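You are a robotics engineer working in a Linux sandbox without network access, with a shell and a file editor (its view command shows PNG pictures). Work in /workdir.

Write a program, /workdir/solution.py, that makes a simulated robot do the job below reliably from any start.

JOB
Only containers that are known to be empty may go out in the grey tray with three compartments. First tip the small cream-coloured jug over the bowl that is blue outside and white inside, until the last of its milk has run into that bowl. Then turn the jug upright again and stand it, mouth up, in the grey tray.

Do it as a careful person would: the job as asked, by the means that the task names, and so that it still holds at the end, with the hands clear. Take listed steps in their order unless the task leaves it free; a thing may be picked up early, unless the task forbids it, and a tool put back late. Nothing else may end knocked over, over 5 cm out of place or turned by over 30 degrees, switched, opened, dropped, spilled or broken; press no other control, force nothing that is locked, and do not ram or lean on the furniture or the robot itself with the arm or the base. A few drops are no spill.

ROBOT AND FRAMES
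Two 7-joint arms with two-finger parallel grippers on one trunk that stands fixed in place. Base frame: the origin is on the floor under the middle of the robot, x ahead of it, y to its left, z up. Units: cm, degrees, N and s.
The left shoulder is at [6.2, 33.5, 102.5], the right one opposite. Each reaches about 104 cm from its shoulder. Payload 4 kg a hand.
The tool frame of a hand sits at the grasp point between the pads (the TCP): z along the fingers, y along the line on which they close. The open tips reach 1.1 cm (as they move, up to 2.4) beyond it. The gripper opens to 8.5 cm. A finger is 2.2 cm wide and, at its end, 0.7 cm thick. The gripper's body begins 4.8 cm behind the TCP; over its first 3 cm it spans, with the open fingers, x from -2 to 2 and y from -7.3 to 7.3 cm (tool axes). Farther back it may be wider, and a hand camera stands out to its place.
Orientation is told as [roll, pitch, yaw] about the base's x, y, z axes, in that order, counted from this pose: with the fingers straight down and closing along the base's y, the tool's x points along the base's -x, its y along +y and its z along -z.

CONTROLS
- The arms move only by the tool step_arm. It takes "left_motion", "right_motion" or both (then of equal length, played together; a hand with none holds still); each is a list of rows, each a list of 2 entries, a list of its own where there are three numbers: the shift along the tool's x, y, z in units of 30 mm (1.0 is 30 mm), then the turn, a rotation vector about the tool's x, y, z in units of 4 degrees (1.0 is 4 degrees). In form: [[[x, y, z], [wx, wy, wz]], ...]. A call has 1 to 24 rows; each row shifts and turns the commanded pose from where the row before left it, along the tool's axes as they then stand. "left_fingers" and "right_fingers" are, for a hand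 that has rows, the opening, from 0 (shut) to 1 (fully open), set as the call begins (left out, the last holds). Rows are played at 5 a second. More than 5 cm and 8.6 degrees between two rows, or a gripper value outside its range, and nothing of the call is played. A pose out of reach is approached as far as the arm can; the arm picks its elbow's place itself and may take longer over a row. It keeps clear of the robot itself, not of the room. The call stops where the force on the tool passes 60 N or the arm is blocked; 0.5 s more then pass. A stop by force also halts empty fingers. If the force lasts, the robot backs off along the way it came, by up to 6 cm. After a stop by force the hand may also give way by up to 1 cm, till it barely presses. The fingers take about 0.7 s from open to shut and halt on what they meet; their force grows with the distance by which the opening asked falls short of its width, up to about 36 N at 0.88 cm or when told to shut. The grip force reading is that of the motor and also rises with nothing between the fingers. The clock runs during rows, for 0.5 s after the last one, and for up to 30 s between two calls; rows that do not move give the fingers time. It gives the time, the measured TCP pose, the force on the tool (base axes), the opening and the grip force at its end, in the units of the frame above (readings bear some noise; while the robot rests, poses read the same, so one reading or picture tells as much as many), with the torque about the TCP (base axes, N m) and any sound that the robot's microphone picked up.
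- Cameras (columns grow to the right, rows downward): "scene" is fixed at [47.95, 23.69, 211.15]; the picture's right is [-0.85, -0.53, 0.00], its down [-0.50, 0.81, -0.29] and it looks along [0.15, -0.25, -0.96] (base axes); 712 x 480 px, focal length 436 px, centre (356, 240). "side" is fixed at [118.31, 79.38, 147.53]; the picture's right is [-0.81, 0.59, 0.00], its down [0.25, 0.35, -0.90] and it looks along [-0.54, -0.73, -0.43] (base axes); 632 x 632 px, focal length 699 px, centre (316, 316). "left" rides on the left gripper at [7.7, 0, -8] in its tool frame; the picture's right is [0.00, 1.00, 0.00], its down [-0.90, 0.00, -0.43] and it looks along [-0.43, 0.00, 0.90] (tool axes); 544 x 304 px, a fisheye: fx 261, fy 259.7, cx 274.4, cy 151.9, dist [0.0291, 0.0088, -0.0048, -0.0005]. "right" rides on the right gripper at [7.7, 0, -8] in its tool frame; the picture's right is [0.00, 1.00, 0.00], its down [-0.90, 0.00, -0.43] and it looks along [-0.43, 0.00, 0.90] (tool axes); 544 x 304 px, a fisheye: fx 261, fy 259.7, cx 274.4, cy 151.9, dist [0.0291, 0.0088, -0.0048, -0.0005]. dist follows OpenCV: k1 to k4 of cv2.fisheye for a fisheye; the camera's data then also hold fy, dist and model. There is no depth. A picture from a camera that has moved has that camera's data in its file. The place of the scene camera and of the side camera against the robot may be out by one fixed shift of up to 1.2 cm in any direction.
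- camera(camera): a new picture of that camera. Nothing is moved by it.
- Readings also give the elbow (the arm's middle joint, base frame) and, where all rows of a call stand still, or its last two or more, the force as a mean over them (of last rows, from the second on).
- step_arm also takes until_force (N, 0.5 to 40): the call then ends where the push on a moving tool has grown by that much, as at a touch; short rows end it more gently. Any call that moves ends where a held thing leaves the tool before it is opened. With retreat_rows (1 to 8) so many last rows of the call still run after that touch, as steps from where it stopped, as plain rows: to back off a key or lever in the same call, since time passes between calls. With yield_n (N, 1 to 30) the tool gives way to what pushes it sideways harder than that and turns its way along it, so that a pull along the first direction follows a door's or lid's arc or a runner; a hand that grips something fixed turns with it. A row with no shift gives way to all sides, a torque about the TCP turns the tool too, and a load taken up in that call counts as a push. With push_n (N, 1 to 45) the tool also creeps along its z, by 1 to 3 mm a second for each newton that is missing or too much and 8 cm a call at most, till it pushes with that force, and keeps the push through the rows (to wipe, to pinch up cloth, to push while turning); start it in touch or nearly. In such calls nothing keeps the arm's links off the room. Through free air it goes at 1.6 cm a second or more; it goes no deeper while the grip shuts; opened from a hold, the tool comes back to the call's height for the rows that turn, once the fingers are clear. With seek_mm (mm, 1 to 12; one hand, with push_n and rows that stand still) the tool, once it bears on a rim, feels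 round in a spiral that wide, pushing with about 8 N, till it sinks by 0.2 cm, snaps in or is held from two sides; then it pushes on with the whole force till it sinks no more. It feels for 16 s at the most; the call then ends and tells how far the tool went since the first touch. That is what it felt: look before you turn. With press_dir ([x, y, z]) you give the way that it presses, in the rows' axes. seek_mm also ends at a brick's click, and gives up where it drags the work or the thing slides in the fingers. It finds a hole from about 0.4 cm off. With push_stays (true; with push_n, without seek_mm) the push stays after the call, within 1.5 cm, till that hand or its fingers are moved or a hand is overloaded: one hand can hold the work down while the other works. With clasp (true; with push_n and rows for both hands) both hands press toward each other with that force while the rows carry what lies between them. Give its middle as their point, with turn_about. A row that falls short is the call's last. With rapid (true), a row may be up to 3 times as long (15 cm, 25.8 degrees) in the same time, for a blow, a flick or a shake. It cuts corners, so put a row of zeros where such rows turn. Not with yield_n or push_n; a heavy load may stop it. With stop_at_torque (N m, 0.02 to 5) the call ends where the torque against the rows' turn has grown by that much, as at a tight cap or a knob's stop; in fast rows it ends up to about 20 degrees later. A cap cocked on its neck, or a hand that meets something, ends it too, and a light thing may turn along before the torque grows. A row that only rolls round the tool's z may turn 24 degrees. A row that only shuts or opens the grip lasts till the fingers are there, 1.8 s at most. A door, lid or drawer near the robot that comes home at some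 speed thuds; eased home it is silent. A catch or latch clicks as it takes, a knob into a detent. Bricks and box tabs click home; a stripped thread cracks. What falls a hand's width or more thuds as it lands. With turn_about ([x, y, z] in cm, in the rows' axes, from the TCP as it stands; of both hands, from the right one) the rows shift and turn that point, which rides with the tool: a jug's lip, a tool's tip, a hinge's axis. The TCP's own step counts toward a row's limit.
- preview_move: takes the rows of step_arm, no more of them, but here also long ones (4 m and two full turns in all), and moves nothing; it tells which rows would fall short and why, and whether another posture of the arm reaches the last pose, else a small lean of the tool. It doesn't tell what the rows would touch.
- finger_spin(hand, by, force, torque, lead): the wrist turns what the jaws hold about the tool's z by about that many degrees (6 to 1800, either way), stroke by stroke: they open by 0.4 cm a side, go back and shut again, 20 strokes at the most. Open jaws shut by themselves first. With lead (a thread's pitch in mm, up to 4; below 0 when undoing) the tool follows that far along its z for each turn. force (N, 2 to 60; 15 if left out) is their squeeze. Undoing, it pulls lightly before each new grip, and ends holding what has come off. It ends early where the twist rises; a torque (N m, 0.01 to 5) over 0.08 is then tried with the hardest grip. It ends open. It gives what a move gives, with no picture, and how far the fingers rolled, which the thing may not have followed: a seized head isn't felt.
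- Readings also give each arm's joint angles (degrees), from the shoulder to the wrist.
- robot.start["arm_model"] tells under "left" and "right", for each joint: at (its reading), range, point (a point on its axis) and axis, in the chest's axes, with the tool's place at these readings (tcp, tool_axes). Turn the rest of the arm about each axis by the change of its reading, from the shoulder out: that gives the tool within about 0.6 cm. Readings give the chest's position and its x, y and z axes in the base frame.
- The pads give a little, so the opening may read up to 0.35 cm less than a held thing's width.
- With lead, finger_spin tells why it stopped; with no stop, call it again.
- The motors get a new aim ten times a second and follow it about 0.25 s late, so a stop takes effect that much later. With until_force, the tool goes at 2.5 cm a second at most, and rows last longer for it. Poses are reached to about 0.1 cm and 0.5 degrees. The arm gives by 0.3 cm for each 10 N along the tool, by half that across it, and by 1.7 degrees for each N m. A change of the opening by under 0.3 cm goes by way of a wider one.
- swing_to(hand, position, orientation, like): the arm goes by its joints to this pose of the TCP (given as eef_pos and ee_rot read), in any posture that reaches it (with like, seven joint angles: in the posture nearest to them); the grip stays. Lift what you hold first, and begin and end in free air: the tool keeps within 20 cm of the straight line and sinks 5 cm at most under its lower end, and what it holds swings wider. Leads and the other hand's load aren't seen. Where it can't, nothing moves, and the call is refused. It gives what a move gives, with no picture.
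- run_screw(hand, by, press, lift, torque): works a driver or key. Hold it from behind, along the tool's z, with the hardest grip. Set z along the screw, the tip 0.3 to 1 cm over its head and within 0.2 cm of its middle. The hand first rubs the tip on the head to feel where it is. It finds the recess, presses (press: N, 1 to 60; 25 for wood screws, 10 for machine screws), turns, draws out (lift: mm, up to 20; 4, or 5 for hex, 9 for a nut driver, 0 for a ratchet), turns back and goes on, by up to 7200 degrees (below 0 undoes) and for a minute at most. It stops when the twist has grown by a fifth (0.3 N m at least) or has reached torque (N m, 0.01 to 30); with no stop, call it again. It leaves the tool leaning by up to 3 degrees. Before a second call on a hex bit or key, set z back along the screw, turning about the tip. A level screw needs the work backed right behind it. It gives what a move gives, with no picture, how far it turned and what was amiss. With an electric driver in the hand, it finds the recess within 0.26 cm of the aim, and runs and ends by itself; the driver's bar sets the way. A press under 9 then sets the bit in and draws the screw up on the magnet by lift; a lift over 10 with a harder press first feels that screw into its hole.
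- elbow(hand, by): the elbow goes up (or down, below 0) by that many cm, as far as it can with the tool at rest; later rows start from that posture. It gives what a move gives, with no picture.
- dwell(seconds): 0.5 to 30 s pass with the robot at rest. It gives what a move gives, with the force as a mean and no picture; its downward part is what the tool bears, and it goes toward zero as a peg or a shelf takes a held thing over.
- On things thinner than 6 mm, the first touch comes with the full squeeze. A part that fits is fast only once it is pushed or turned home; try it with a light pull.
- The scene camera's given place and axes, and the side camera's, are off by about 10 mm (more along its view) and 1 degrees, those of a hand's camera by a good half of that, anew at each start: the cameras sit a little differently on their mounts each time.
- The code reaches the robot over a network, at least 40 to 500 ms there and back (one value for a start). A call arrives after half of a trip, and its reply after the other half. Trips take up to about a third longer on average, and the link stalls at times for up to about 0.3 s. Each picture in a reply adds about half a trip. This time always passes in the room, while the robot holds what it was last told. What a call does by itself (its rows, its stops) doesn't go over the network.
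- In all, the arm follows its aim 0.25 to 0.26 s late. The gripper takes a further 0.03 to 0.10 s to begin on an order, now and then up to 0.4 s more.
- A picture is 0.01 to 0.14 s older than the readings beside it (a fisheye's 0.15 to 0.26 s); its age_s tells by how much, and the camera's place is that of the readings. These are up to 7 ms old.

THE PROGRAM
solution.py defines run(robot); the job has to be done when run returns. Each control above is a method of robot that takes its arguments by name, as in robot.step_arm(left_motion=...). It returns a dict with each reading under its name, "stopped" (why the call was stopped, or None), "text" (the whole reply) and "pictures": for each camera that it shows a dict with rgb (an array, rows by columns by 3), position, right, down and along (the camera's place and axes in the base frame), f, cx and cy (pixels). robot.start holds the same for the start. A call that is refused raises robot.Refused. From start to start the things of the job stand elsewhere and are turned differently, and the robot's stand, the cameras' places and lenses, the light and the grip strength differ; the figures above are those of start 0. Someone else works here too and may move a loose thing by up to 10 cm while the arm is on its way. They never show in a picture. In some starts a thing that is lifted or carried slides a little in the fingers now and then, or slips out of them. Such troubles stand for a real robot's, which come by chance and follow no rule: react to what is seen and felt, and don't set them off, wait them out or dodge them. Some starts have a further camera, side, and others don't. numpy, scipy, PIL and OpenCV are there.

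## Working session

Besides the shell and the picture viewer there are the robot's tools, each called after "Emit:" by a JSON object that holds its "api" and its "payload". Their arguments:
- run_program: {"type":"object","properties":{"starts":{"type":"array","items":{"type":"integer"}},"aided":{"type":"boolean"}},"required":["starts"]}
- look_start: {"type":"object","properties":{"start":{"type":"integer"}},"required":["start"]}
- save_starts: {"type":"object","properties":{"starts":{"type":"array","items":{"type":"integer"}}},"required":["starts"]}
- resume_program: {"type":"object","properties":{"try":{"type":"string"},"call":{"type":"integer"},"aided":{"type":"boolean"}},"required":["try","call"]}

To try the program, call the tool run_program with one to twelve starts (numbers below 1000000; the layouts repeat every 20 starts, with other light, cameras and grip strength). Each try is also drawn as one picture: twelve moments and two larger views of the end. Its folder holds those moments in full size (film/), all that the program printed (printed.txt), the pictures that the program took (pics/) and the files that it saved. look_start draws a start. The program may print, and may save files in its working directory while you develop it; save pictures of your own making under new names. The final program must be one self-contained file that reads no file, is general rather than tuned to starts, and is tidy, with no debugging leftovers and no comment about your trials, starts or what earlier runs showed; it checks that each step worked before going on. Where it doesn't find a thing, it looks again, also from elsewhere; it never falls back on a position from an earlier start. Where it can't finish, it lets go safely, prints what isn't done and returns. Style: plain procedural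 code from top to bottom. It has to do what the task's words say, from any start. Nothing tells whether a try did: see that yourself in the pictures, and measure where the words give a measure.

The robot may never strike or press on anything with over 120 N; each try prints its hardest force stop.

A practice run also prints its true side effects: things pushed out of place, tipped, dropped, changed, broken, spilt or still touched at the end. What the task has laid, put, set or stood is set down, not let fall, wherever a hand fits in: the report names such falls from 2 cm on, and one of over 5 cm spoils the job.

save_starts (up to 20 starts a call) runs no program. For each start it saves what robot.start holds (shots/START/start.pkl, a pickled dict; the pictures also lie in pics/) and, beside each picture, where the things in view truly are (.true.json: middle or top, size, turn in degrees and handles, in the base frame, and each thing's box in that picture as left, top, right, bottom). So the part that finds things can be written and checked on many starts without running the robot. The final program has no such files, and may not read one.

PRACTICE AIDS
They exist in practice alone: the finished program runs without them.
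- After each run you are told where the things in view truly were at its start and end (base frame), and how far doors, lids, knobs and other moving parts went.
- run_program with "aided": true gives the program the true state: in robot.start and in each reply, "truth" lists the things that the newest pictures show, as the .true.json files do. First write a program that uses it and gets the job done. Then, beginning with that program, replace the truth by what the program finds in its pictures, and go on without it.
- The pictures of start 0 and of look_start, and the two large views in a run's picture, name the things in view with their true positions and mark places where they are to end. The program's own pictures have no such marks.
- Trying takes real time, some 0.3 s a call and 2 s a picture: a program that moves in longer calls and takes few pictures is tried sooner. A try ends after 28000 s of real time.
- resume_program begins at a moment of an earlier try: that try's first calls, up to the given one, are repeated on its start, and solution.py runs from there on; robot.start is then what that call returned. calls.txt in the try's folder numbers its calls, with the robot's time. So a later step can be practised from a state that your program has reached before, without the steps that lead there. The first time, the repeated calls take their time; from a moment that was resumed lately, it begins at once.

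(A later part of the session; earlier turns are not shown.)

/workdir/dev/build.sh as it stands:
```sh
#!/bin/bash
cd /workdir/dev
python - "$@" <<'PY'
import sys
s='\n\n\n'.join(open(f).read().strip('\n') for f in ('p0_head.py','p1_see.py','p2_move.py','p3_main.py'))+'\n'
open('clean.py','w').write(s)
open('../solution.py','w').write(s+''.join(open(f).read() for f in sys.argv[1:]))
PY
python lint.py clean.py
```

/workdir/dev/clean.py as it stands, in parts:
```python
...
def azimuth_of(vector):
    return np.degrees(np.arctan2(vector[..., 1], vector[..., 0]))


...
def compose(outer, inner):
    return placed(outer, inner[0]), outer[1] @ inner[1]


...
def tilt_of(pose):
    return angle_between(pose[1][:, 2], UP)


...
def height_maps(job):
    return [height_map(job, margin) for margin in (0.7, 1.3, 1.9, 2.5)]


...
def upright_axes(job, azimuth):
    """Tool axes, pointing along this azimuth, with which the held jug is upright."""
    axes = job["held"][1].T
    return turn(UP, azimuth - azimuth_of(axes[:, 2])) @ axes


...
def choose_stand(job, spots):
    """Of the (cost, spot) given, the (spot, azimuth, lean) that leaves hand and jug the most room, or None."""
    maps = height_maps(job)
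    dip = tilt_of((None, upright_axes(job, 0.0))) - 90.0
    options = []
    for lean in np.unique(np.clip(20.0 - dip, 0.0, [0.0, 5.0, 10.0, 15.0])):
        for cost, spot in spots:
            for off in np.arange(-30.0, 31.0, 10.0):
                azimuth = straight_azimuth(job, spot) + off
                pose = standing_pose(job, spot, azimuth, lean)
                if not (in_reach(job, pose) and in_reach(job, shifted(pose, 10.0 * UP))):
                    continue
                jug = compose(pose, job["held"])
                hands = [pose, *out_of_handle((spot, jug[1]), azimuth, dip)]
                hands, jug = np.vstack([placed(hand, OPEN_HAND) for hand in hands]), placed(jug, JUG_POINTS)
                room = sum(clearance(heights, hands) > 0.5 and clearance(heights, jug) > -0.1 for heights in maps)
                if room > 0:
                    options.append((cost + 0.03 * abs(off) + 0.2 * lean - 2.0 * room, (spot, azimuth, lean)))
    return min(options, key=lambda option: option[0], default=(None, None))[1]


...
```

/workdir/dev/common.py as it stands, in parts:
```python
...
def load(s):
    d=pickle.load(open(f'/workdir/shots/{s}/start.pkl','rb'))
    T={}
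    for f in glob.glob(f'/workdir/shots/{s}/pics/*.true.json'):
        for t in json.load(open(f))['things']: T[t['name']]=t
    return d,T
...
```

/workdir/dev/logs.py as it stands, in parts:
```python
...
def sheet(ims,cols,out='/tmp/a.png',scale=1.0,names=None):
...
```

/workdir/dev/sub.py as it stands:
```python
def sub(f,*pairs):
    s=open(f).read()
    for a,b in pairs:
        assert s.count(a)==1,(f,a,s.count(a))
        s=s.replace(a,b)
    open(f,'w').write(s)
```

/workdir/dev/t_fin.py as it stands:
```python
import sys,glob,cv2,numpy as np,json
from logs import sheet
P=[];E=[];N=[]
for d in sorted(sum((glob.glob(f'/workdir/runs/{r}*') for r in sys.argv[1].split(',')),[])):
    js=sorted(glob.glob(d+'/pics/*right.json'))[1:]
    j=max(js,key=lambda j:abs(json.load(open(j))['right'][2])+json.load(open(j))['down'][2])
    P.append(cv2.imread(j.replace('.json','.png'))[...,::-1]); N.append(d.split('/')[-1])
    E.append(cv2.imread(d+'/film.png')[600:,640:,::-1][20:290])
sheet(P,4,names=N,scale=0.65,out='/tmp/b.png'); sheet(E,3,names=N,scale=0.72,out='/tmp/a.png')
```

Emit:
{"api": "run_program", "payload": {"starts": [400,401,402,403,404,405,406,407,408,409,410,411]}}

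```text
start 400: the program ran to its end; ended at 212 s after 75 calls; force stops 0; side effects: none; picture: runs/036_start400/film.png
truly, at the start (base frame, cm): milk jug middle [88.9, -5.3, 96.0], turned 93.0 degrees; clean cereal bowl middle [74.2, -37.0, 94.4], turned -28.0 degrees; cutlery tray middle [80.0, 30.0, 93.2], turned -90.0 degrees
truly, at the end (base frame, cm): milk jug middle [76.5, 27.7, 96.4], turned 170.0 degrees; clean cereal bowl middle [74.2, -37.0, 94.4], turned -28.0 degrees; cutlery tray middle [80.0, 30.0, 93.2], turned -90.0 degrees
truly, parts that move: cutlery drawer slides from 0 (shut) to 420 (open) mm: 0 at the start, 0 to 0 on the way, 0 at the end; bowl drawer slides from 0 (shut) to 420 (open) mm: 0 at the start, 0 to 0 on the way, 0 at the end; left rack release button slides from 0 (shut) to 3 (open) mm: -0 at the start, -0 to -0 on the way, -0 at the end; left folding tine row turns from 0 (shut) to 68 (open) degrees: 0 at the start, 0 to 0 on the way, 0 at the end
Done: the milk is in the bowl and the jug stands in the tray.

start 401: the program ran to its end; ended at 143 s after 60 calls; force stops 0; side effects: none; picture: runs/036_start401/film.png
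truly, at the start (base frame, cm): milk jug middle [84.9, -8.5, 96.0], turned -71.0 degrees; clean cereal bowl middle [78.7, -28.2, 94.4], turned -52.0 degrees; cutlery tray middle [80.0, 25.0, 93.2], turned -90.0 degrees
truly, at the end (base frame, cm): milk jug middle [84.6, 8.7, 96.3], turned -73.0 degrees; clean cereal bowl middle [78.7, -28.2, 94.4], turned -52.0 degrees; cutlery tray middle [80.0, 25.0, 93.2], turned -90.0 degrees
truly, parts that move: cutlery drawer slides from 0 (shut) to 420 (open) mm: 0 at the start, 0 to 0 on the way, 0 at the end; left rack release button slides from 0 (shut) to 3 (open) mm: -0 at the start, -0 to -0 on the way, -0 at the end; bowl drawer slides from 0 (shut) to 420 (open) mm: 0 at the start, 0 to 0 on the way, 0 at the end; left folding tine row turns from 0 (shut) to 68 (open) degrees: 0 at the start, 0 to 0 on the way, 0 at the end
Done: the milk is in the bowl and the jug stands in the tray.

start 402: the program ran to its end; ended at 157 s after 60 calls; force stops 0; side effects: none; picture: runs/036_start402/film.png
truly, at the start (base frame, cm): milk jug middle [93.4, -9.6, 96.0], turned -87.0 degrees; clean cereal bowl middle [91.7, -27.9, 94.4], turned -92.0 degrees; cutlery tray middle [73.4, 7.6, 93.0], turned 91.0 degrees
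truly, at the end (base frame, cm): milk jug middle [77.0, 6.7, 96.3], turned -76.0 degrees; clean cereal bowl middle [91.7, -27.9, 94.4], turned -92.0 degrees; cutlery tray middle [73.4, 7.6, 93.0], turned 91.0 degrees
truly, parts that move: cutlery drawer slides from 0 (shut) to 420 (open) mm: 0 at the start, 0 to 0 on the way, 0 at the end; bowl drawer slides from 0 (shut) to 420 (open) mm: 0 at the start, 0 to 0 on the way, 0 at the end
Done: the milk is in the bowl and the jug stands in the tray.

start 403: the program ran to its end; ended at 152 s after 61 calls; force stops 0; side effects: none; picture: runs/036_start403/film.png
truly, at the start (base frame, cm): milk jug middle [89.0, -13.0, 96.0], turned -94.0 degrees; clean cereal bowl middle [85.6, -35.5, 94.4], turned -63.0 degrees; cutlery tray middle [80.0, 20.0, 93.2], turned -90.0 degrees
truly, at the end (base frame, cm): milk jug middle [83.8, 19.5, 96.5], turned -64.0 degrees; clean cereal bowl middle [85.6, -35.5, 94.4], turned -63.0 degrees; cutlery tray middle [80.0, 20.0, 93.2], turned -90.0 degrees
truly, parts that move: cutlery drawer slides from 0 (shut) to 420 (open) mm: 0 at the start, 0 to 0 on the way, 0 at the end; bowl drawer slides from 0 (shut) to 420 (open) mm: 0 at the start, 0 to 0 on the way, 0 at the end; top kitchen unit drawer slides from 0 (shut) to 573 (open) mm: 0 at the start, 0 to 0 on the way, 0 at the end
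Done: the milk is in the bowl and the jug stands in the tray.

start 404: the program ran to its end; ended at 146 s after 61 calls; force stops 0; side effects: none; picture: runs/036_start404/film.png
truly, at the start (base frame, cm): milk jug middle [89.0, -4.1, 96.0], turned -38.0 degrees; clean cereal bowl middle [72.4, -31.6, 94.4], turned -138.0 degrees; cutlery tray middle [80.0, 30.0, 93.2], turned -90.0 degrees
truly, at the end (base frame, cm): milk jug middle [84.8, 13.3, 96.3], turned -81.0 degrees; clean cereal bowl middle [72.4, -31.6, 94.4], turned -138.0 degrees; cutlery tray middle [80.0, 30.0, 93.2], turned -90.0 degrees
truly, parts that move: cutlery drawer slides from 0 (shut) to 420 (open) mm: 0 at the start, 0 to 0 on the way, 0 at the end; bowl drawer slides from 0 (shut) to 420 (open) mm: 0 at the start, 0 to 0 on the way, 0 at the end; left rack release button slides from 0 (shut) to 3 (open) mm: -0 at the start, -0 to -0 on the way, -0 at the end; left folding tine row turns from 0 (shut) to 68 (open) degrees: 0 at the start, 0 to 0 on the way, 0 at the end
Done: the milk is in the bowl and the jug stands in the tray.

start 405: the program ran to its end; ended at 143 s after 62 calls; force stops 0; side effects: none; picture: runs/036_start405/film.png
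truly, at the start (base frame, cm): milk jug middle [78.2, -11.7, 96.0], turned -128.0 degrees; clean cereal bowl middle [76.1, -42.0, 94.4], turned -50.0 degrees; cutlery tray middle [81.1, 25.8, 93.0], turned 92.0 degrees
truly, at the end (base frame, cm): milk jug middle [84.3, 25.3, 96.3], turned -69.0 degrees; clean cereal bowl middle [76.1, -42.0, 94.4], turned -50.0 degrees; cutlery tray middle [81.1, 25.8, 93.0], turned 92.0 degrees
truly, parts that move: cutlery drawer slides from 0 (shut) to 420 (open) mm: 0 at the start, 0 to 0 on the way, 0 at the end; left rack release button slides from 0 (shut) to 3 (open) mm: -0 at the start, -0 to -0 on the way, -0 at the end; left folding tine row turns from 0 (shut) to 68 (open) degrees: 0 at the start, 0 to 0 on the way, 0 at the end; top kitchen unit drawer slides from 0 (shut) to 573 (open) mm: 0 at the start, 0 to 0 on the way, 0 at the end
Done: the milk is in the bowl and the jug stands in the tray.

start 406: the program ran to its end; ended at 189 s after 67 calls; force stops 0; side effects: none; picture: runs/036_start406/film.png
truly, at the start (base frame, cm): milk jug middle [67.7, -7.9, 96.0], turned 96.0 degrees; clean cereal bowl middle [78.4, -35.9, 94.4], turned -55.0 degrees; cutlery tray middle [76.2, 28.5, 93.0], turned 88.0 degrees
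truly, at the end (base frame, cm): milk jug middle [78.0, 14.7, 96.3], turned 105.0 degrees; clean cereal bowl middle [78.4, -35.9, 94.4], turned -55.0 degrees; cutlery tray middle [76.2, 28.5, 93.0], turned 88.0 degrees
truly, parts that move: left rack release button slides from 0 (shut) to 3 (open) mm: -0 at the start, -0 to -0 on the way, -0 at the end; cutlery drawer slides from 0 (shut) to 420 (open) mm: 0 at the start, 0 to 0 on the way, 0 at the end; bowl drawer slides from 0 (shut) to 420 (open) mm: 0 at the start, 0 to 0 on the way, 0 at the end
Done: the milk is in the bowl and the jug stands in the tray.

start 407: the program ran to its end; ended at 167 s after 61 calls; force stops 0; side effects: none; picture: runs/036_start407/film.png
truly, at the start (base frame, cm): milk jug middle [93.4, -14.3, 96.0], turned -87.0 degrees; clean cereal bowl middle [86.5, -43.9, 94.4], turned -49.0 degrees; cutlery tray middle [80.0, 20.0, 93.2], turned -90.0 degrees
truly, at the end (base frame, cm): milk jug middle [84.5, 18.4, 96.4], turned -78.0 degrees; clean cereal bowl middle [86.5, -43.9, 94.4], turned -49.0 degrees; cutlery tray middle [80.0, 20.0, 93.2], turned -90.0 degrees
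truly, parts that move: cutlery drawer slides from 0 (shut) to 420 (open) mm: 0 at the start, 0 to 0 on the way, 0 at the end; bowl drawer slides from 0 (shut) to 420 (open) mm: 0 at the start, 0 to 0 on the way, 0 at the end; top kitchen unit drawer slides from 0 (shut) to 573 (open) mm: 0 at the start, 0 to 0 on the way, 0 at the end
Done: the milk is in the bowl and the jug stands in the tray.

start 408: the program ran to its end; ended at 148 s after 61 calls; force stops 0; side effects: none; picture: runs/036_start408/film.png
truly, at the start (base frame, cm): milk jug middle [88.5, -21.1, 96.0], turned -63.0 degrees; clean cereal bowl middle [83.6, -40.6, 94.4], turned -103.0 degrees; cutlery tray middle [80.0, 30.0, 93.2], turned -90.0 degrees
truly, at the end (base frame, cm): milk jug middle [85.2, 13.6, 96.3], turned -71.0 degrees; clean cereal bowl middle [83.6, -40.6, 94.4], turned -103.0 degrees; cutlery tray middle [80.0, 30.0, 93.2], turned -90.0 degrees
truly, parts that move: cutlery drawer slides from 0 (shut) to 420 (open) mm: 0 at the start, 0 to 0 on the way, 0 at the end; left rack release button slides from 0 (shut) to 3 (open) mm: -0 at the start, -0 to -0 on the way, -0 at the end; left folding tine row turns from 0 (shut) to 68 (open) degrees: 0 at the start, 0 to 0 on the way, 0 at the end; bowl drawer slides from 0 (shut) to 420 (open) mm: 0 at the start, 0 to 0 on the way, 0 at the end
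Done: the milk is in the bowl and the jug stands in the tray.

start 409: the program ran to its end; ended at 142 s after 61 calls; force stops 0; side effects: none; picture: runs/036_start409/film.png
truly, at the start (base frame, cm): milk jug middle [74.0, -11.5, 96.0], turned 87.0 degrees; clean cereal bowl middle [78.6, -39.1, 94.4], turned 84.0 degrees; cutlery tray middle [80.0, 25.0, 93.2], turned -90.0 degrees
truly, at the end (base frame, cm): milk jug middle [81.6, 11.5, 96.4], turned 112.0 degrees; clean cereal bowl middle [78.6, -39.1, 94.4], turned 84.0 degrees; cutlery tray middle [80.0, 25.0, 93.2], turned -90.0 degrees
truly, parts that move: left rack release button slides from 0 (shut) to 3 (open) mm: -0 at the start, -0 to -0 on the way, -0 at the end; cutlery drawer slides from 0 (shut) to 420 (open) mm: 0 at the start, 0 to 0 on the way, 0 at the end; left folding tine row turns from 0 (shut) to 68 (open) degrees: 0 at the start, 0 to 0 on the way, 0 at the end; bowl drawer slides from 0 (shut) to 420 (open) mm: 0 at the start, 0 to 0 on the way, 0 at the end
Done: the milk is in the bowl and the jug stands in the tray.

start 410: the program ran to its end; ended at 142 s after 61 calls; force stops 0; side effects: none; picture: runs/036_start410/film.png
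truly, at the start (base frame, cm): milk jug middle [78.1, -11.2, 96.0], turned 149.0 degrees; clean cereal bowl middle [92.9, -39.1, 94.4], turned -83.0 degrees; cutlery tray middle [85.0, 30.0, 93.2], turned -90.0 degrees
truly, at the end (base frame, cm): milk jug middle [86.6, 16.2, 96.4], turned 112.0 degrees; clean cereal bowl middle [92.9, -39.1, 94.4], turned -83.0 degrees; cutlery tray middle [85.0, 30.0, 93.2], turned -90.0 degrees
truly, parts that move: left rack release button slides from 0 (shut) to 3 (open) mm: -0 at the start, -0 to -0 on the way, -0 at the end; left folding tine row turns from 0 (shut) to 68 (open) degrees: 0 at the start, 0 to 0 on the way, 0 at the end; cutlery drawer slides from 0 (shut) to 420 (open) mm: 0 at the start, 0 to 0 on the way, 0 at the end; bowl drawer slides from 0 (shut) to 420 (open) mm: 0 at the start, 0 to 0 on the way, 0 at the end
Done: the milk is in the bowl and the jug stands in the tray.

start 411: the program ran to its end; ended at 214 s after 89 calls; force stops 0; side effects: none; picture: runs/036_start411/film.png
truly, at the start (base frame, cm): milk jug middle [72.6, -11.0, 96.0], turned -155.0 degrees; clean cereal bowl middle [68.8, -40.0, 94.4], turned -88.0 degrees; cutlery tray middle [80.0, 25.0, 93.2], turned -90.0 degrees
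truly, at the end (base frame, cm): milk jug middle [81.7, 10.2, 96.4], turned 101.0 degrees; clean cereal bowl middle [68.8, -40.0, 94.4], turned -88.0 degrees; cutlery tray middle [80.0, 25.0, 93.2], turned -90.0 degrees
truly, parts that move: cutlery drawer slides from 0 (shut) to 420 (open) mm: 0 at the start, 0 to 0 on the way, 0 at the end; left rack release button slides from 0 (shut) to 3 (open) mm: -0 at the start, -0 to -0 on the way, -0 at the end; left folding tine row turns from 0 (shut) to 68 (open) degrees: 0 at the start, 0 to 0 on the way, 0 at the end; bowl drawer slides from 0 (shut) to 420 (open) mm: 0 at the start, 0 to 0 on the way, 0 at the end
Done: the milk is in the bowl and the jug stands in the tray.
```

```bash
cd /workdir/dev; python t_fin.py 036; cut -c1-150 ../runs/036_start400/calls.txt | head -80; cat ../runs/036_start400/printed.txt
```

```text
1 4.9 s step_arm
2 15.3 s swing_to
3 16.7 s dwell
4 17.3 s camera
5 22.4 s swing_to
6 23.8 s dwell
7 24.4 s camera
8 32.4 s swing_to
9 33.9 s dwell
10 34.4 s camera
11 43.6 s dwell
12 44.2 s camera
13 51.8 s swing_to
14 53.2 s dwell
15 53.6 s camera
16 57.5 s dwell
17 58.0 s camera
18 62.8 s step_arm
19 64.2 s dwell
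20 64.7 s camera
21 70.7 s step_arm
22 72.2 s dwell
23 72.8 s camera
24 75.5 s step_arm
25 78.0 s step_arm
26 79.7 s dwell
27 80.1 s camera
28 84.4 s step_arm
29 86.9 s step_arm
30 88.5 s dwell
31 89.0 s camera
32 95.9 s step_arm
33 97.5 s step_arm
34 108.5 s dwell
35 109.9 s dwell
36 110.4 s camera
37 116.1 s step_arm
38 118.8 s elbow
39 126.7 s step_arm
40 128.4 s step_arm
41 129.8 s dwell
42 130.4 s camera
43 132.6 s dwell
44 133.1 s camera
45 141.4 s step_arm
46 145.9 s elbow
47 147.9 s step_arm
48 149.4 s dwell
49 150.0 s camera
50 152.2 s dwell
51 152.7 s camera
52 161.5 s step_arm
53 165.0 s elbow
54 166.9 s step_arm
55 168.3 s dwell
56 168.9 s camera
57 171.2 s dwell
58 171.6 s camera
59 176.8 s step_arm
60 181.8 s step_arm
61 183.7 s step_arm
62 185.2 s dwell
63 185.7 s camera
64 189.3 s step_arm
65 190.8 s dwell
66 191.3 s camera
67 194.0 s step_arm
68 196.7 s step_arm
69 198.1 s dwell
70 198.5 s camera
71 202.4 s step_arm
72 204.3 s step_arm
73 209.7 s swing_to
74 211.2 s dwell
75 211.6 s camera
Done: the milk is in the bowl and the jug stands in the tray.
```

View /workdir/runs/036_start400/film.png

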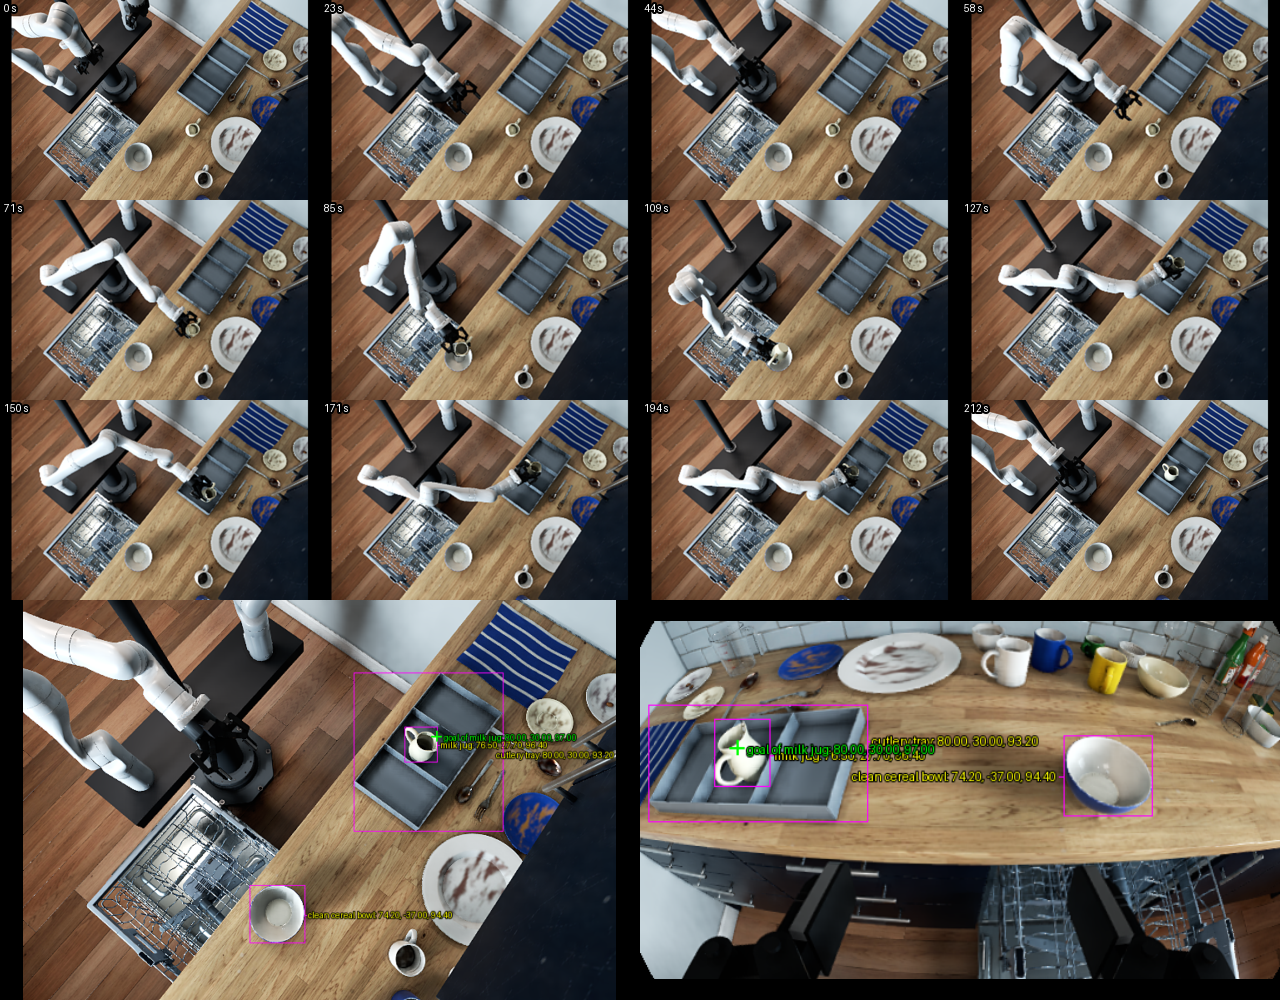

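View /tmp/a.png

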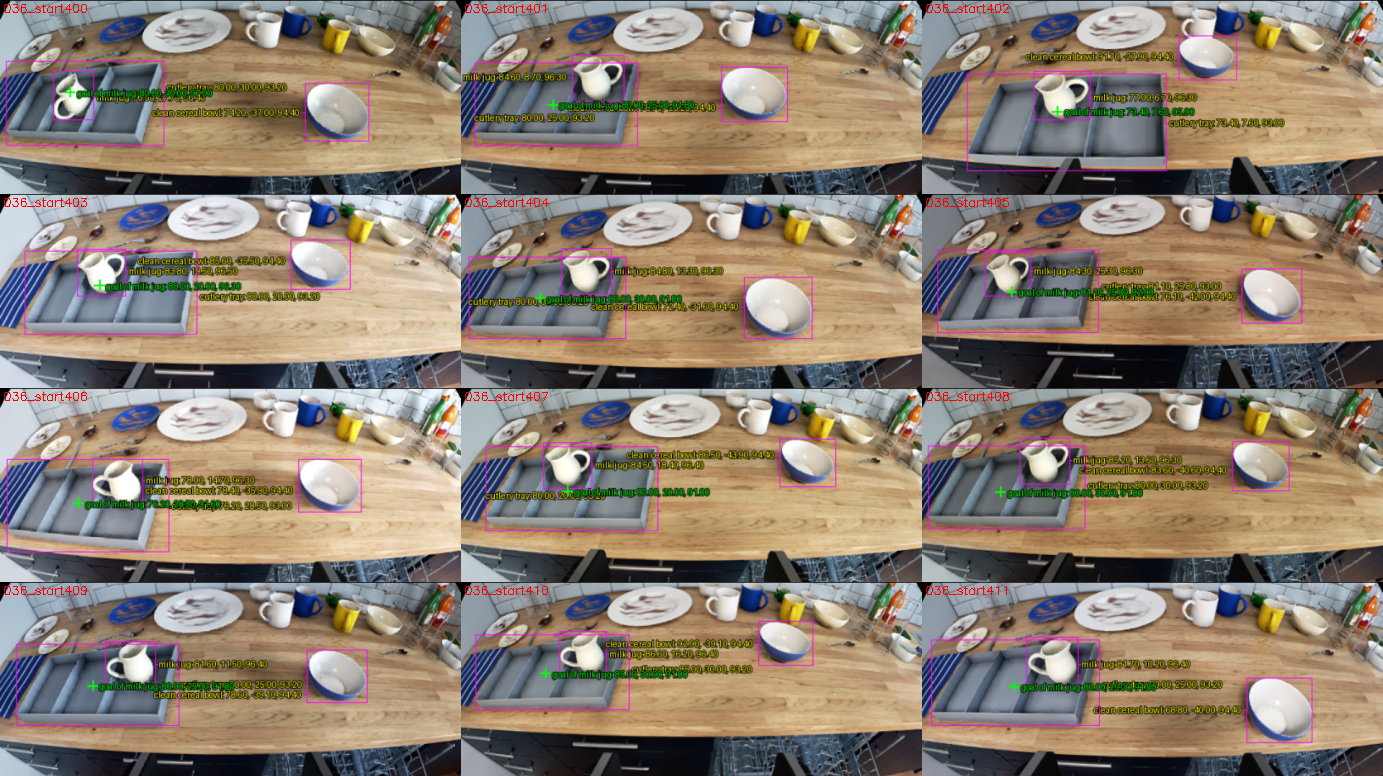

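View /tmp/b.png

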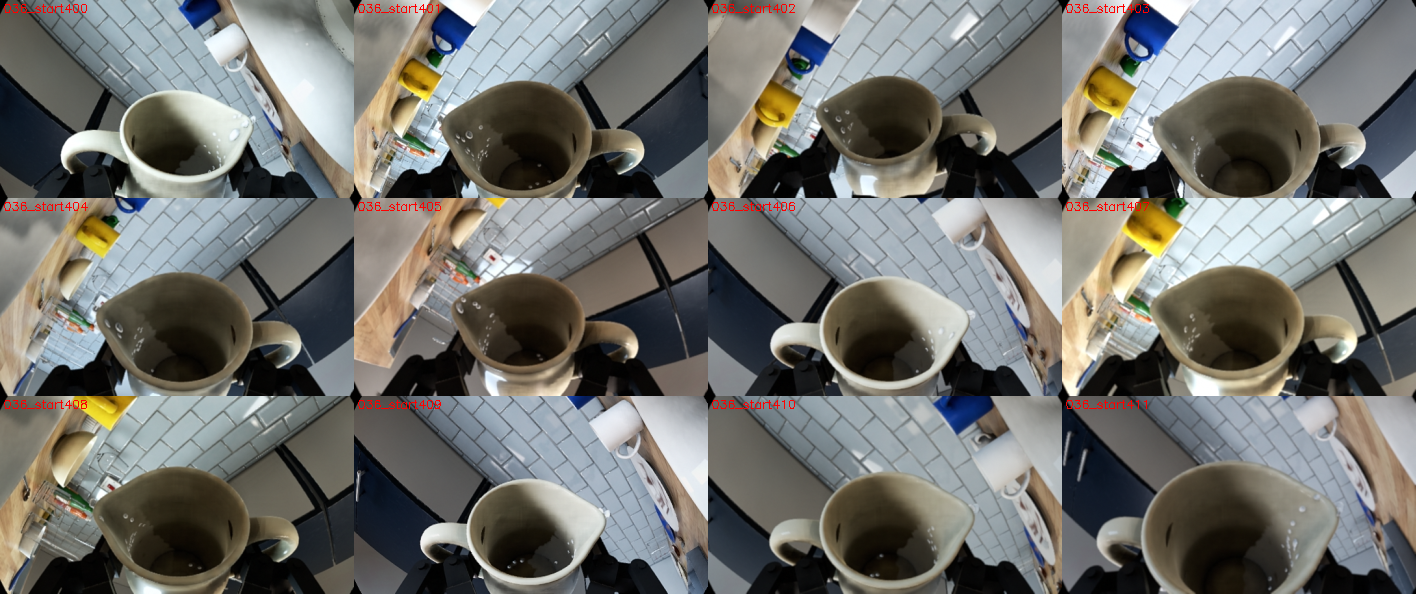

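```bash
cd /workdir/dev; ls ../runs/036_start400/pics | grep png | tr '\n' ' '; python - <<'E'
from clean import *; from logs import *
import glob,json
for run in ('036_start400','036_start406','036_start407'):
  fs=sorted(glob.glob(f'../runs/{run}/pics/*right.json'))
  print(run)
  for f in fs[6:]:
    c=json.load(open(f)); R=np.array([c['right'],c['down'],c['along']]).T
    Rc=np.array([[0,1,0],[-0.9,0,-0.43],[-0.43,0,0.9]]).T; Rt=R@np.linalg.inv(Rc); p=np.array(c['position'])-Rt@[7.7,0,-8]
    print(f[-14:],np.round(p,1),'az %.0f dip %.0f'%(azimuth_of(Rt[:,2]),tilt_of((p,Rt))-90))
fs=sorted(glob.glob('../runs/036_start400/pics/*right.png'))[6:]
sheet([cv2.imread(f)[...,::-1] for f in fs],4,scale=0.62,names=[f[-13:] for f in fs])
E
```

```text
000_left.png 000_right.png 000_scene.png 000_side.png 005_right.png 009_right.png 013_right.png 016_left.png 020_left.png 023_right.png 027_right.png 031_right.png 036_right.png 041_right.png 048_right.png 056_right.png 058_left.png 065_right.png 067_left.png 073_right.png 076_left.png 082_right.png 085_right.png 090_right.png 096_right.png 036_start400
031_right.json [89.5 -7.1 97. ] az -1 dip 20
036_right.json [ 89.4  -7.2 108. ] az -1 dip 20
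041_right.json [ 74.1 -30.9 105.3] az 3 dip 13
048_right.json [ 74.  -36.2 106.8] az 10 dip -1
056_right.json [ 78.2  27.7 103.7] az 70 dip 10
065_right.json [ 84.2  13.2 103.6] az 1 dip 10
073_right.json [ 78.2  27.5 103.7] az 70 dip 3
082_right.json [78.2 27.4 98.4] az 70 dip 3
085_right.json [78.3 27.5 97.2] az 70 dip 24
090_right.json [76.7 23.2 98.2] az 70 dip 24
096_right.json [ 47. -14. 121.] az 0 dip 30
036_start406
032_right.json [68.4 -9.9 97. ] az 2 dip 20
037_right.json [ 68.4  -9.9 107.9] az 3 dip 20
042_right.json [ 79.4 -29.8 105.3] az 4 dip 11
051_right.json [ 79.  -34.7 108.9] az 4 dip -10
058_right.json [ 77.5  28.5 103. ] az 21 dip 20
065_right.json [ 79.   12.9 102.8] az 13 dip 20
074_right.json [78.9 13.  97.3] az 13 dip 20
077_right.json [78.7 12.9 97.4] az 12 dip 24
082_right.json [74.4 12.2 98.3] az 13 dip 24
088_right.json [ 47.1 -14.  121. ] az 0 dip 30
036_start407
032_right.json [ 93.7 -12.6  97. ] az 5 dip 20
037_right.json [ 93.8 -12.6 107.9] az 5 dip 20
042_right.json [ 86.4 -51.  105.3] az -15 dip 12
049_right.json [ 87.  -45.5 108.9] az -18 dip -9
057_right.json [ 80.6  20.5 103.2] az 26 dip 20
066_right.json [84.3 20.3 97.6] az 15 dip 18
070_right.json [84.5 20.3 97.3] az 15 dip 24
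074_right.json [80.  19.2 98.1] az 15 dip 24
081_right.json [ 47. -14. 121.] az -0 dip 30
```

View /tmp/a.png

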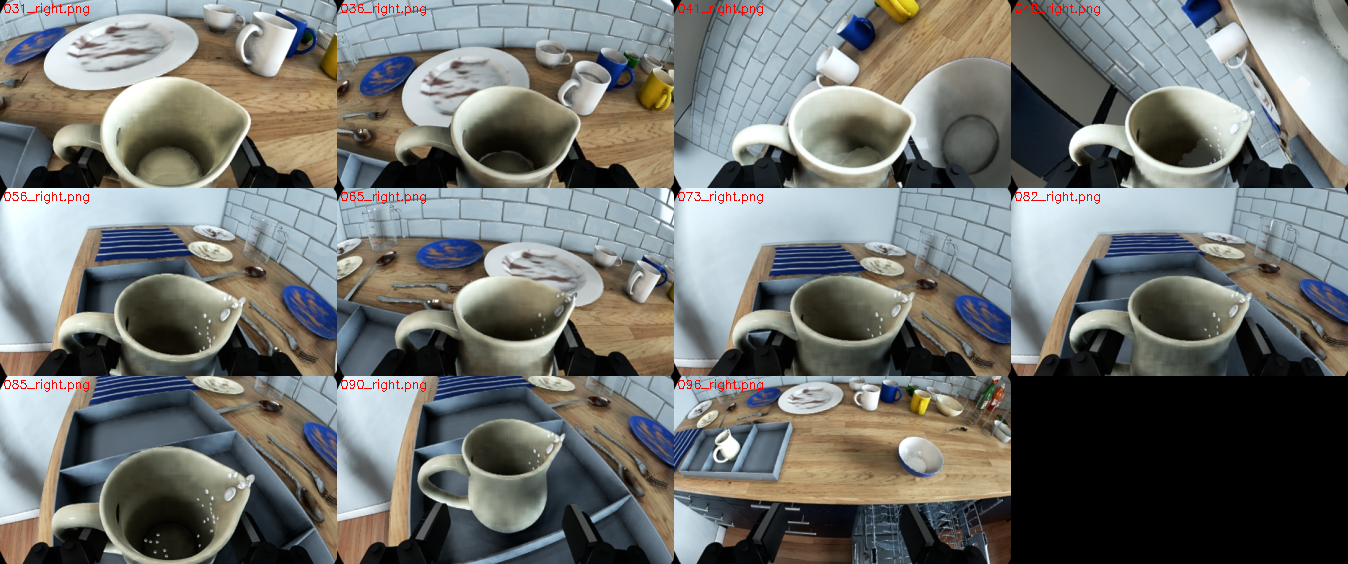

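```bash
cd /workdir/dev; python - <<'E'
from sub import sub
sub('p2_move.py',('''    """Of the (cost, spot) given, the (spot, azimuth, lean) that leaves hand and jug the most room, or None."""
    maps = height_maps(job)
    dip = tilt_of((None, upright_axes(job, 0.0))) - 90.0
''','''    """Of the (cost, spot) given, the (spot, azimuth, lean) that leaves hand and jug the most room, or None.

    Spots that the jug already hangs over are preferred, so that it isn't carried to and fro.
    """
    maps = height_maps(job)
    dip = tilt_of((None, upright_axes(job, 0.0))) - 90.0
    below = compose(job["aim"], job["held"])[0][:2]
    spots = [(cost + 1.9 * (np.linalg.norm(spot[:2] - below) > 6.0), spot) for cost, spot in spots]
'''))
E
bash build.sh; cp clean.py clean_v19.py; cmp clean.py ../solution.py && echo same
```

```text
undefined: [] unused: []
long lines: [] lines 1040
same
```

Emit:
{"api": "run_program", "payload": {"starts": [412,413,414,415,416,417,418,419,420,421,422,423]}}

```text
start 412: the program ran to its end; ended at 151 s after 61 calls; force stops 0; side effects: none; picture: runs/037_start412/film.png
truly, at the start (base frame, cm): milk jug middle [91.4, -11.4, 96.0], turned -79.0 degrees; clean cereal bowl middle [80.1, -46.7, 94.4], turned 19.0 degrees; cutlery tray middle [80.0, 20.0, 93.2], turned -90.0 degrees
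truly, at the end (base frame, cm): milk jug middle [84.4, 18.2, 96.4], turned -62.0 degrees; clean cereal bowl middle [80.1, -46.7, 94.4], turned 19.0 degrees; cutlery tray middle [80.0, 20.0, 93.2], turned -90.0 degrees
truly, parts that move: cutlery drawer slides from 0 (shut) to 420 (open) mm: 0 at the start, 0 to 0 on the way, 0 at the end; bowl drawer slides from 0 (shut) to 420 (open) mm: 0 at the start, 0 to 0 on the way, 0 at the end; left folding tine row turns from 0 (shut) to 68 (open) degrees: 0 at the start, 0 to 0 on the way, 0 at the end; top kitchen unit drawer slides from 0 (shut) to 573 (open) mm: 0 at the start, 0 to 0 on the way, 0 at the end
Done: the milk is in the bowl and the jug stands in the tray.

start 413: the program ran to its end; ended at 151 s after 62 calls; force stops 0; side effects: none; picture: runs/037_start413/film.png
truly, at the start (base frame, cm): milk jug middle [86.8, -8.3, 96.0], turned -34.0 degrees; clean cereal bowl middle [79.8, -45.0, 94.4], turned -178.0 degrees; cutlery tray middle [85.0, 25.0, 93.2], turned -90.0 degrees
truly, at the end (base frame, cm): milk jug middle [89.5, 8.4, 96.3], turned -80.0 degrees; clean cereal bowl middle [79.8, -45.0, 94.4], turned -178.0 degrees; cutlery tray middle [85.0, 25.0, 93.2], turned -90.0 degrees
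truly, parts that move: cutlery drawer slides from 0 (shut) to 420 (open) mm: 0 at the start, 0 to 0 on the way, 0 at the end; left rack release button slides from 0 (shut) to 3 (open) mm: -0 at the start, -0 to -0 on the way, -0 at the end; bowl drawer slides from 0 (shut) to 420 (open) mm: 0 at the start, 0 to 0 on the way, 0 at the end; left folding tine row turns from 0 (shut) to 68 (open) degrees: 0 at the start, 0 to 0 on the way, 0 at the end
Done: the milk is in the bowl and the jug stands in the tray.

start 414: the program ran to its end; ended at 162 s after 62 calls; force stops 0; side effects: none; picture: runs/037_start414/film.png
truly, at the start (base frame, cm): milk jug middle [74.8, -25.0, 96.0], turned -108.0 degrees; clean cereal bowl middle [76.3, -52.6, 94.4], turned 112.0 degrees; cutlery tray middle [80.0, 20.0, 93.2], turned -90.0 degrees
truly, at the end (base frame, cm): milk jug middle [84.2, 3.3, 96.3], turned -84.0 degrees; clean cereal bowl middle [76.3, -52.6, 94.4], turned 112.0 degrees; cutlery tray middle [80.0, 20.0, 93.2], turned -90.0 degrees
truly, parts that move: left rack release button slides from 0 (shut) to 3 (open) mm: -0 at the start, -0 to -0 on the way, -0 at the end; cutlery drawer slides from 0 (shut) to 420 (open) mm: 0 at the start, 0 to 0 on the way, 0 at the end; left folding tine row turns from 0 (shut) to 68 (open) degrees: 0 at the start, 0 to 0 on the way, 0 at the end; bowl drawer slides from 0 (shut) to 420 (open) mm: 0 at the start, 0 to 0 on the way, 0 at the end
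Done: the milk is in the bowl and the jug stands in the tray.

start 415: the program ran to its end; ended at 149 s after 61 calls; force stops 0; side effects: none; picture: runs/037_start415/film.png
truly, at the start (base frame, cm): milk jug middle [73.7, -9.2, 96.0], turned -52.0 degrees; clean cereal bowl middle [86.9, -38.4, 94.4], turned 126.0 degrees; cutlery tray middle [85.0, 25.0, 93.2], turned -90.0 degrees
truly, at the end (base frame, cm): milk jug middle [89.6, 8.5, 96.3], turned -76.0 degrees; clean cereal bowl middle [86.9, -38.4, 94.4], turned 126.0 degrees; cutlery tray middle [85.0, 25.0, 93.2], turned -90.0 degrees
truly, parts that move: left rack release button slides from 0 (shut) to 3 (open) mm: -0 at the start, -0 to -0 on the way, -0 at the end; cutlery drawer slides from 0 (shut) to 420 (open) mm: 0 at the start, 0 to 0 on the way, 0 at the end; left folding tine row turns from 0 (shut) to 68 (open) degrees: 0 at the start, 0 to 0 on the way, 0 at the end; bowl drawer slides from 0 (shut) to 420 (open) mm: 0 at the start, 0 to 0 on the way, 0 at the end
Done: the milk is in the bowl and the jug stands in the tray.

start 416: the program ran to its end; ended at 162 s after 61 calls; force stops 0; side effects: none; picture: runs/037_start416/film.png
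truly, at the start (base frame, cm): milk jug middle [81.1, -8.2, 96.0], turned 147.0 degrees; clean cereal bowl middle [81.0, -37.5, 94.4], turned 122.0 degrees; cutlery tray middle [78.7, 33.4, 93.0], turned 96.0 degrees
truly, at the end (base frame, cm): milk jug middle [81.4, 20.6, 96.3], turned 116.0 degrees; clean cereal bowl middle [81.0, -37.5, 94.4], turned 122.0 degrees; cutlery tray middle [78.7, 33.4, 93.0], turned 96.0 degrees
truly, parts that move: left rack release button slides from 0 (shut) to 3 (open) mm: -0 at the start, -0 to -0 on the way, -0 at the end; cutlery drawer slides from 0 (shut) to 420 (open) mm: 0 at the start, 0 to 0 on the way, 0 at the end; left folding tine row turns from 0 (shut) to 68 (open) degrees: 0 at the start, 0 to 0 on the way, 0 at the end; bowl drawer slides from 0 (shut) to 420 (open) mm: 0 at the start, 0 to 0 on the way, 0 at the end
Done: the milk is in the bowl and the jug stands in the tray.

start 417: the program ran to its end; ended at 144 s after 61 calls; force stops 0; side effects: none; picture: runs/037_start417/film.png
truly, at the start (base frame, cm): milk jug middle [69.5, -9.5, 96.0], turned -90.0 degrees; clean cereal bowl middle [70.1, -29.6, 94.4], turned 109.0 degrees; cutlery tray middle [80.0, 30.0, 93.2], turned -90.0 degrees
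truly, at the end (base frame, cm): milk jug middle [84.8, 13.9, 96.4], turned -71.0 degrees; clean cereal bowl middle [70.1, -29.6, 94.4], turned 109.0 degrees; cutlery tray middle [80.0, 30.0, 93.2], turned -90.0 degrees
truly, parts that move: left rack release button slides from 0 (shut) to 3 (open) mm: -0 at the start, -0 to -0 on the way, -0 at the end; cutlery drawer slides from 0 (shut) to 420 (open) mm: 0 at the start, 0 to 0 on the way, 0 at the end; left folding tine row turns from 0 (shut) to 68 (open) degrees: 0 at the start, 0 to 0 on the way, 0 at the end; bowl drawer slides from 0 (shut) to 420 (open) mm: 0 at the start, 0 to 0 on the way, 0 at the end
Done: the milk is in the bowl and the jug stands in the tray.

start 418: the program ran to its end; ended at 211 s after 82 calls; force stops 0; side effects: none; picture: runs/037_start418/film.png
truly, at the start (base frame, cm): milk jug middle [78.0, -20.3, 96.0], turned -11.0 degrees; clean cereal bowl middle [70.8, -39.4, 94.4], turned 106.0 degrees; cutlery tray middle [80.0, 30.0, 93.2], turned -90.0 degrees
truly, at the end (base frame, cm): milk jug middle [84.7, 13.7, 96.3], turned -71.0 degrees; clean cereal bowl middle [70.8, -39.4, 94.4], turned 106.0 degrees; cutlery tray middle [80.0, 30.0, 93.2], turned -90.0 degrees
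truly, parts that move: left rack release button slides from 0 (shut) to 3 (open) mm: -0 at the start, -0 to -0 on the way, -0 at the end; left folding tine row turns from 0 (shut) to 68 (open) degrees: 0 at the start, 0 to 0 on the way, 0 at the end; cutlery drawer slides from 0 (shut) to 420 (open) mm: 0 at the start, 0 to 0 on the way, 0 at the end; bowl drawer slides from 0 (shut) to 420 (open) mm: 0 at the start, 0 to 0 on the way, 0 at the end
Done: the milk is in the bowl and the jug stands in the tray.

start 419: the program ran to its end; ended at 158 s after 61 calls; force stops 0; side effects: none; picture: runs/037_start419/film.png
truly, at the start (base frame, cm): milk jug middle [81.7, -12.4, 96.0], turned 110.0 degrees; clean cereal bowl middle [72.9, -47.3, 94.4], turned -73.0 degrees; cutlery tray middle [80.0, 20.0, 93.2], turned -90.0 degrees
truly, at the end (base frame, cm): milk jug middle [81.1, 22.5, 96.5], turned 109.0 degrees; clean cereal bowl middle [72.9, -47.3, 94.4], turned -73.0 degrees; cutlery tray middle [80.0, 20.0, 93.2], turned -90.0 degrees
truly, parts that move: cutlery drawer slides from 0 (shut) to 420 (open) mm: 0 at the start, 0 to 0 on the way, 0 at the end; left rack release button slides from 0 (shut) to 3 (open) mm: -0 at the start, -0 to -0 on the way, -0 at the end; bowl drawer slides from 0 (shut) to 420 (open) mm: 0 at the start, 0 to 0 on the way, 0 at the end; left folding tine row turns from 0 (shut) to 68 (open) degrees: 0 at the start, 0 to 0 on the way, 0 at the end; top kitchen unit drawer slides from 0 (shut) to 573 (open) mm: 0 at the start, 0 to 0 on the way, 0 at the end
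Done: the milk is in the bowl and the jug stands in the tray.

start 420: the program ran to its end; ended at 133 s after 60 calls; force stops 0; side effects: none; picture: runs/037_start420/film.png
truly, at the start (base frame, cm): milk jug middle [88.9, -5.3, 96.0], turned 93.0 degrees; clean cereal bowl middle [74.2, -37.0, 94.4], turned -28.0 degrees; cutlery tray middle [80.0, 30.0, 93.2], turned -90.0 degrees
truly, at the end (base frame, cm): milk jug middle [84.8, 16.2, 96.4], turned 113.0 degrees; clean cereal bowl middle [74.2, -37.0, 94.4], turned -28.0 degrees; cutlery tray middle [80.0, 30.0, 93.2], turned -90.0 degrees
truly, parts that move: cutlery drawer slides from 0 (shut) to 420 (open) mm: 0 at the start, 0 to 0 on the way, 0 at the end; bowl drawer slides from 0 (shut) to 420 (open) mm: 0 at the start, 0 to 0 on the way, 0 at the end; left rack release button slides from 0 (shut) to 3 (open) mm: -0 at the start, -0 to -0 on the way, -0 at the end; left folding tine row turns from 0 (shut) to 68 (open) degrees: 0 at the start, 0 to 0 on the way, 0 at the end
Done: the milk is in the bowl and the jug stands in the tray.

start 421: the program ran to its end; ended at 136 s after 60 calls; force stops 0; side effects: none; picture: runs/037_start421/film.png
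truly, at the start (base frame, cm): milk jug middle [84.9, -8.5, 96.0], turned -71.0 degrees; clean cereal bowl middle [78.7, -28.2, 94.4], turned -52.0 degrees; cutlery tray middle [80.0, 25.0, 93.2], turned -90.0 degrees
truly, at the end (base frame, cm): milk jug middle [83.3, 23.9, 96.5], turned -63.0 degrees; clean cereal bowl middle [78.7, -28.2, 94.4], turned -52.0 degrees; cutlery tray middle [80.0, 25.0, 93.2], turned -90.0 degrees
truly, parts that move: cutlery drawer slides from 0 (shut) to 420 (open) mm: 0 at the start, 0 to 0 on the way, 0 at the end; left rack release button slides from 0 (shut) to 3 (open) mm: -0 at the start, -0 to -0 on the way, -0 at the end; bowl drawer slides from 0 (shut) to 420 (open) mm: 0 at the start, 0 to 0 on the way, 0 at the end; top kitchen unit drawer slides from 0 (shut) to 573 (open) mm: 0 at the start, 0 to 0 on the way, 0 at the end
Done: the milk is in the bowl and the jug stands in the tray.

start 422: the program ran to its end; ended at 135 s after 60 calls; force stops 0; side effects: none; picture: runs/037_start422/film.png
truly, at the start (base frame, cm): milk jug middle [93.4, -9.6, 96.0], turned -87.0 degrees; clean cereal bowl middle [91.7, -27.9, 94.4], turned -92.0 degrees; cutlery tray middle [73.4, 7.6, 93.0], turned 91.0 degrees
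truly, at the end (base frame, cm): milk jug middle [73.8, 6.5, 96.3], turned -62.0 degrees; clean cereal bowl middle [91.7, -27.9, 94.4], turned -92.0 degrees; cutlery tray middle [73.4, 7.6, 93.0], turned 91.0 degrees
truly, parts that move: cutlery drawer slides from 0 (shut) to 420 (open) mm: 0 at the start, 0 to 0 on the way, 0 at the end; bowl drawer slides from 0 (shut) to 420 (open) mm: 0 at the start, 0 to 0 on the way, 0 at the end; left rack release button slides from 0 (shut) to 3 (open) mm: -0 at the start, -0 to -0 on the way, -0 at the end
Done: the milk is in the bowl and the jug stands in the tray.

start 423: the program ran to its end; ended at 159 s after 61 calls; force stops 0; side effects: none; picture: runs/037_start423/film.png
truly, at the start (base frame, cm): milk jug middle [89.0, -13.0, 96.0], turned -94.0 degrees; clean cereal bowl middle [85.6, -35.5, 94.4], turned -63.0 degrees; cutlery tray middle [80.0, 20.0, 93.2], turned -90.0 degrees
truly, at the end (base frame, cm): milk jug middle [83.6, 19.6, 96.5], turned -67.0 degrees; clean cereal bowl middle [85.6, -35.5, 94.4], turned -63.0 degrees; cutlery tray middle [80.0, 20.0, 93.2], turned -90.0 degrees
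truly, parts that move: cutlery drawer slides from 0 (shut) to 420 (open) mm: 0 at the start, 0 to 0 on the way, 0 at the end; bowl drawer slides from 0 (shut) to 420 (open) mm: 0 at the start, 0 to 0 on the way, 0 at the end; top kitchen unit drawer slides from 0 (shut) to 573 (open) mm: 0 at the start, 0 to 0 on the way, 0 at the end
Done: the milk is in the bowl and the jug stands in the tray.
```

```bash
cd /workdir/dev; python t_fin.py 037; cat > t_dr.py <<'E'
import sys,glob,cv2
from logs import sheet
D=sorted(glob.glob(f'/workdir/runs/{sys.argv[1]}*'))
sheet([cv2.imread(d+'/film.png')[600:,20:620,::-1] for d in D],4,names=[d[-3:] for d in D],scale=0.58,out='/tmp/c.png')
E
python t_dr.py 037
```

```text
(no output)
```

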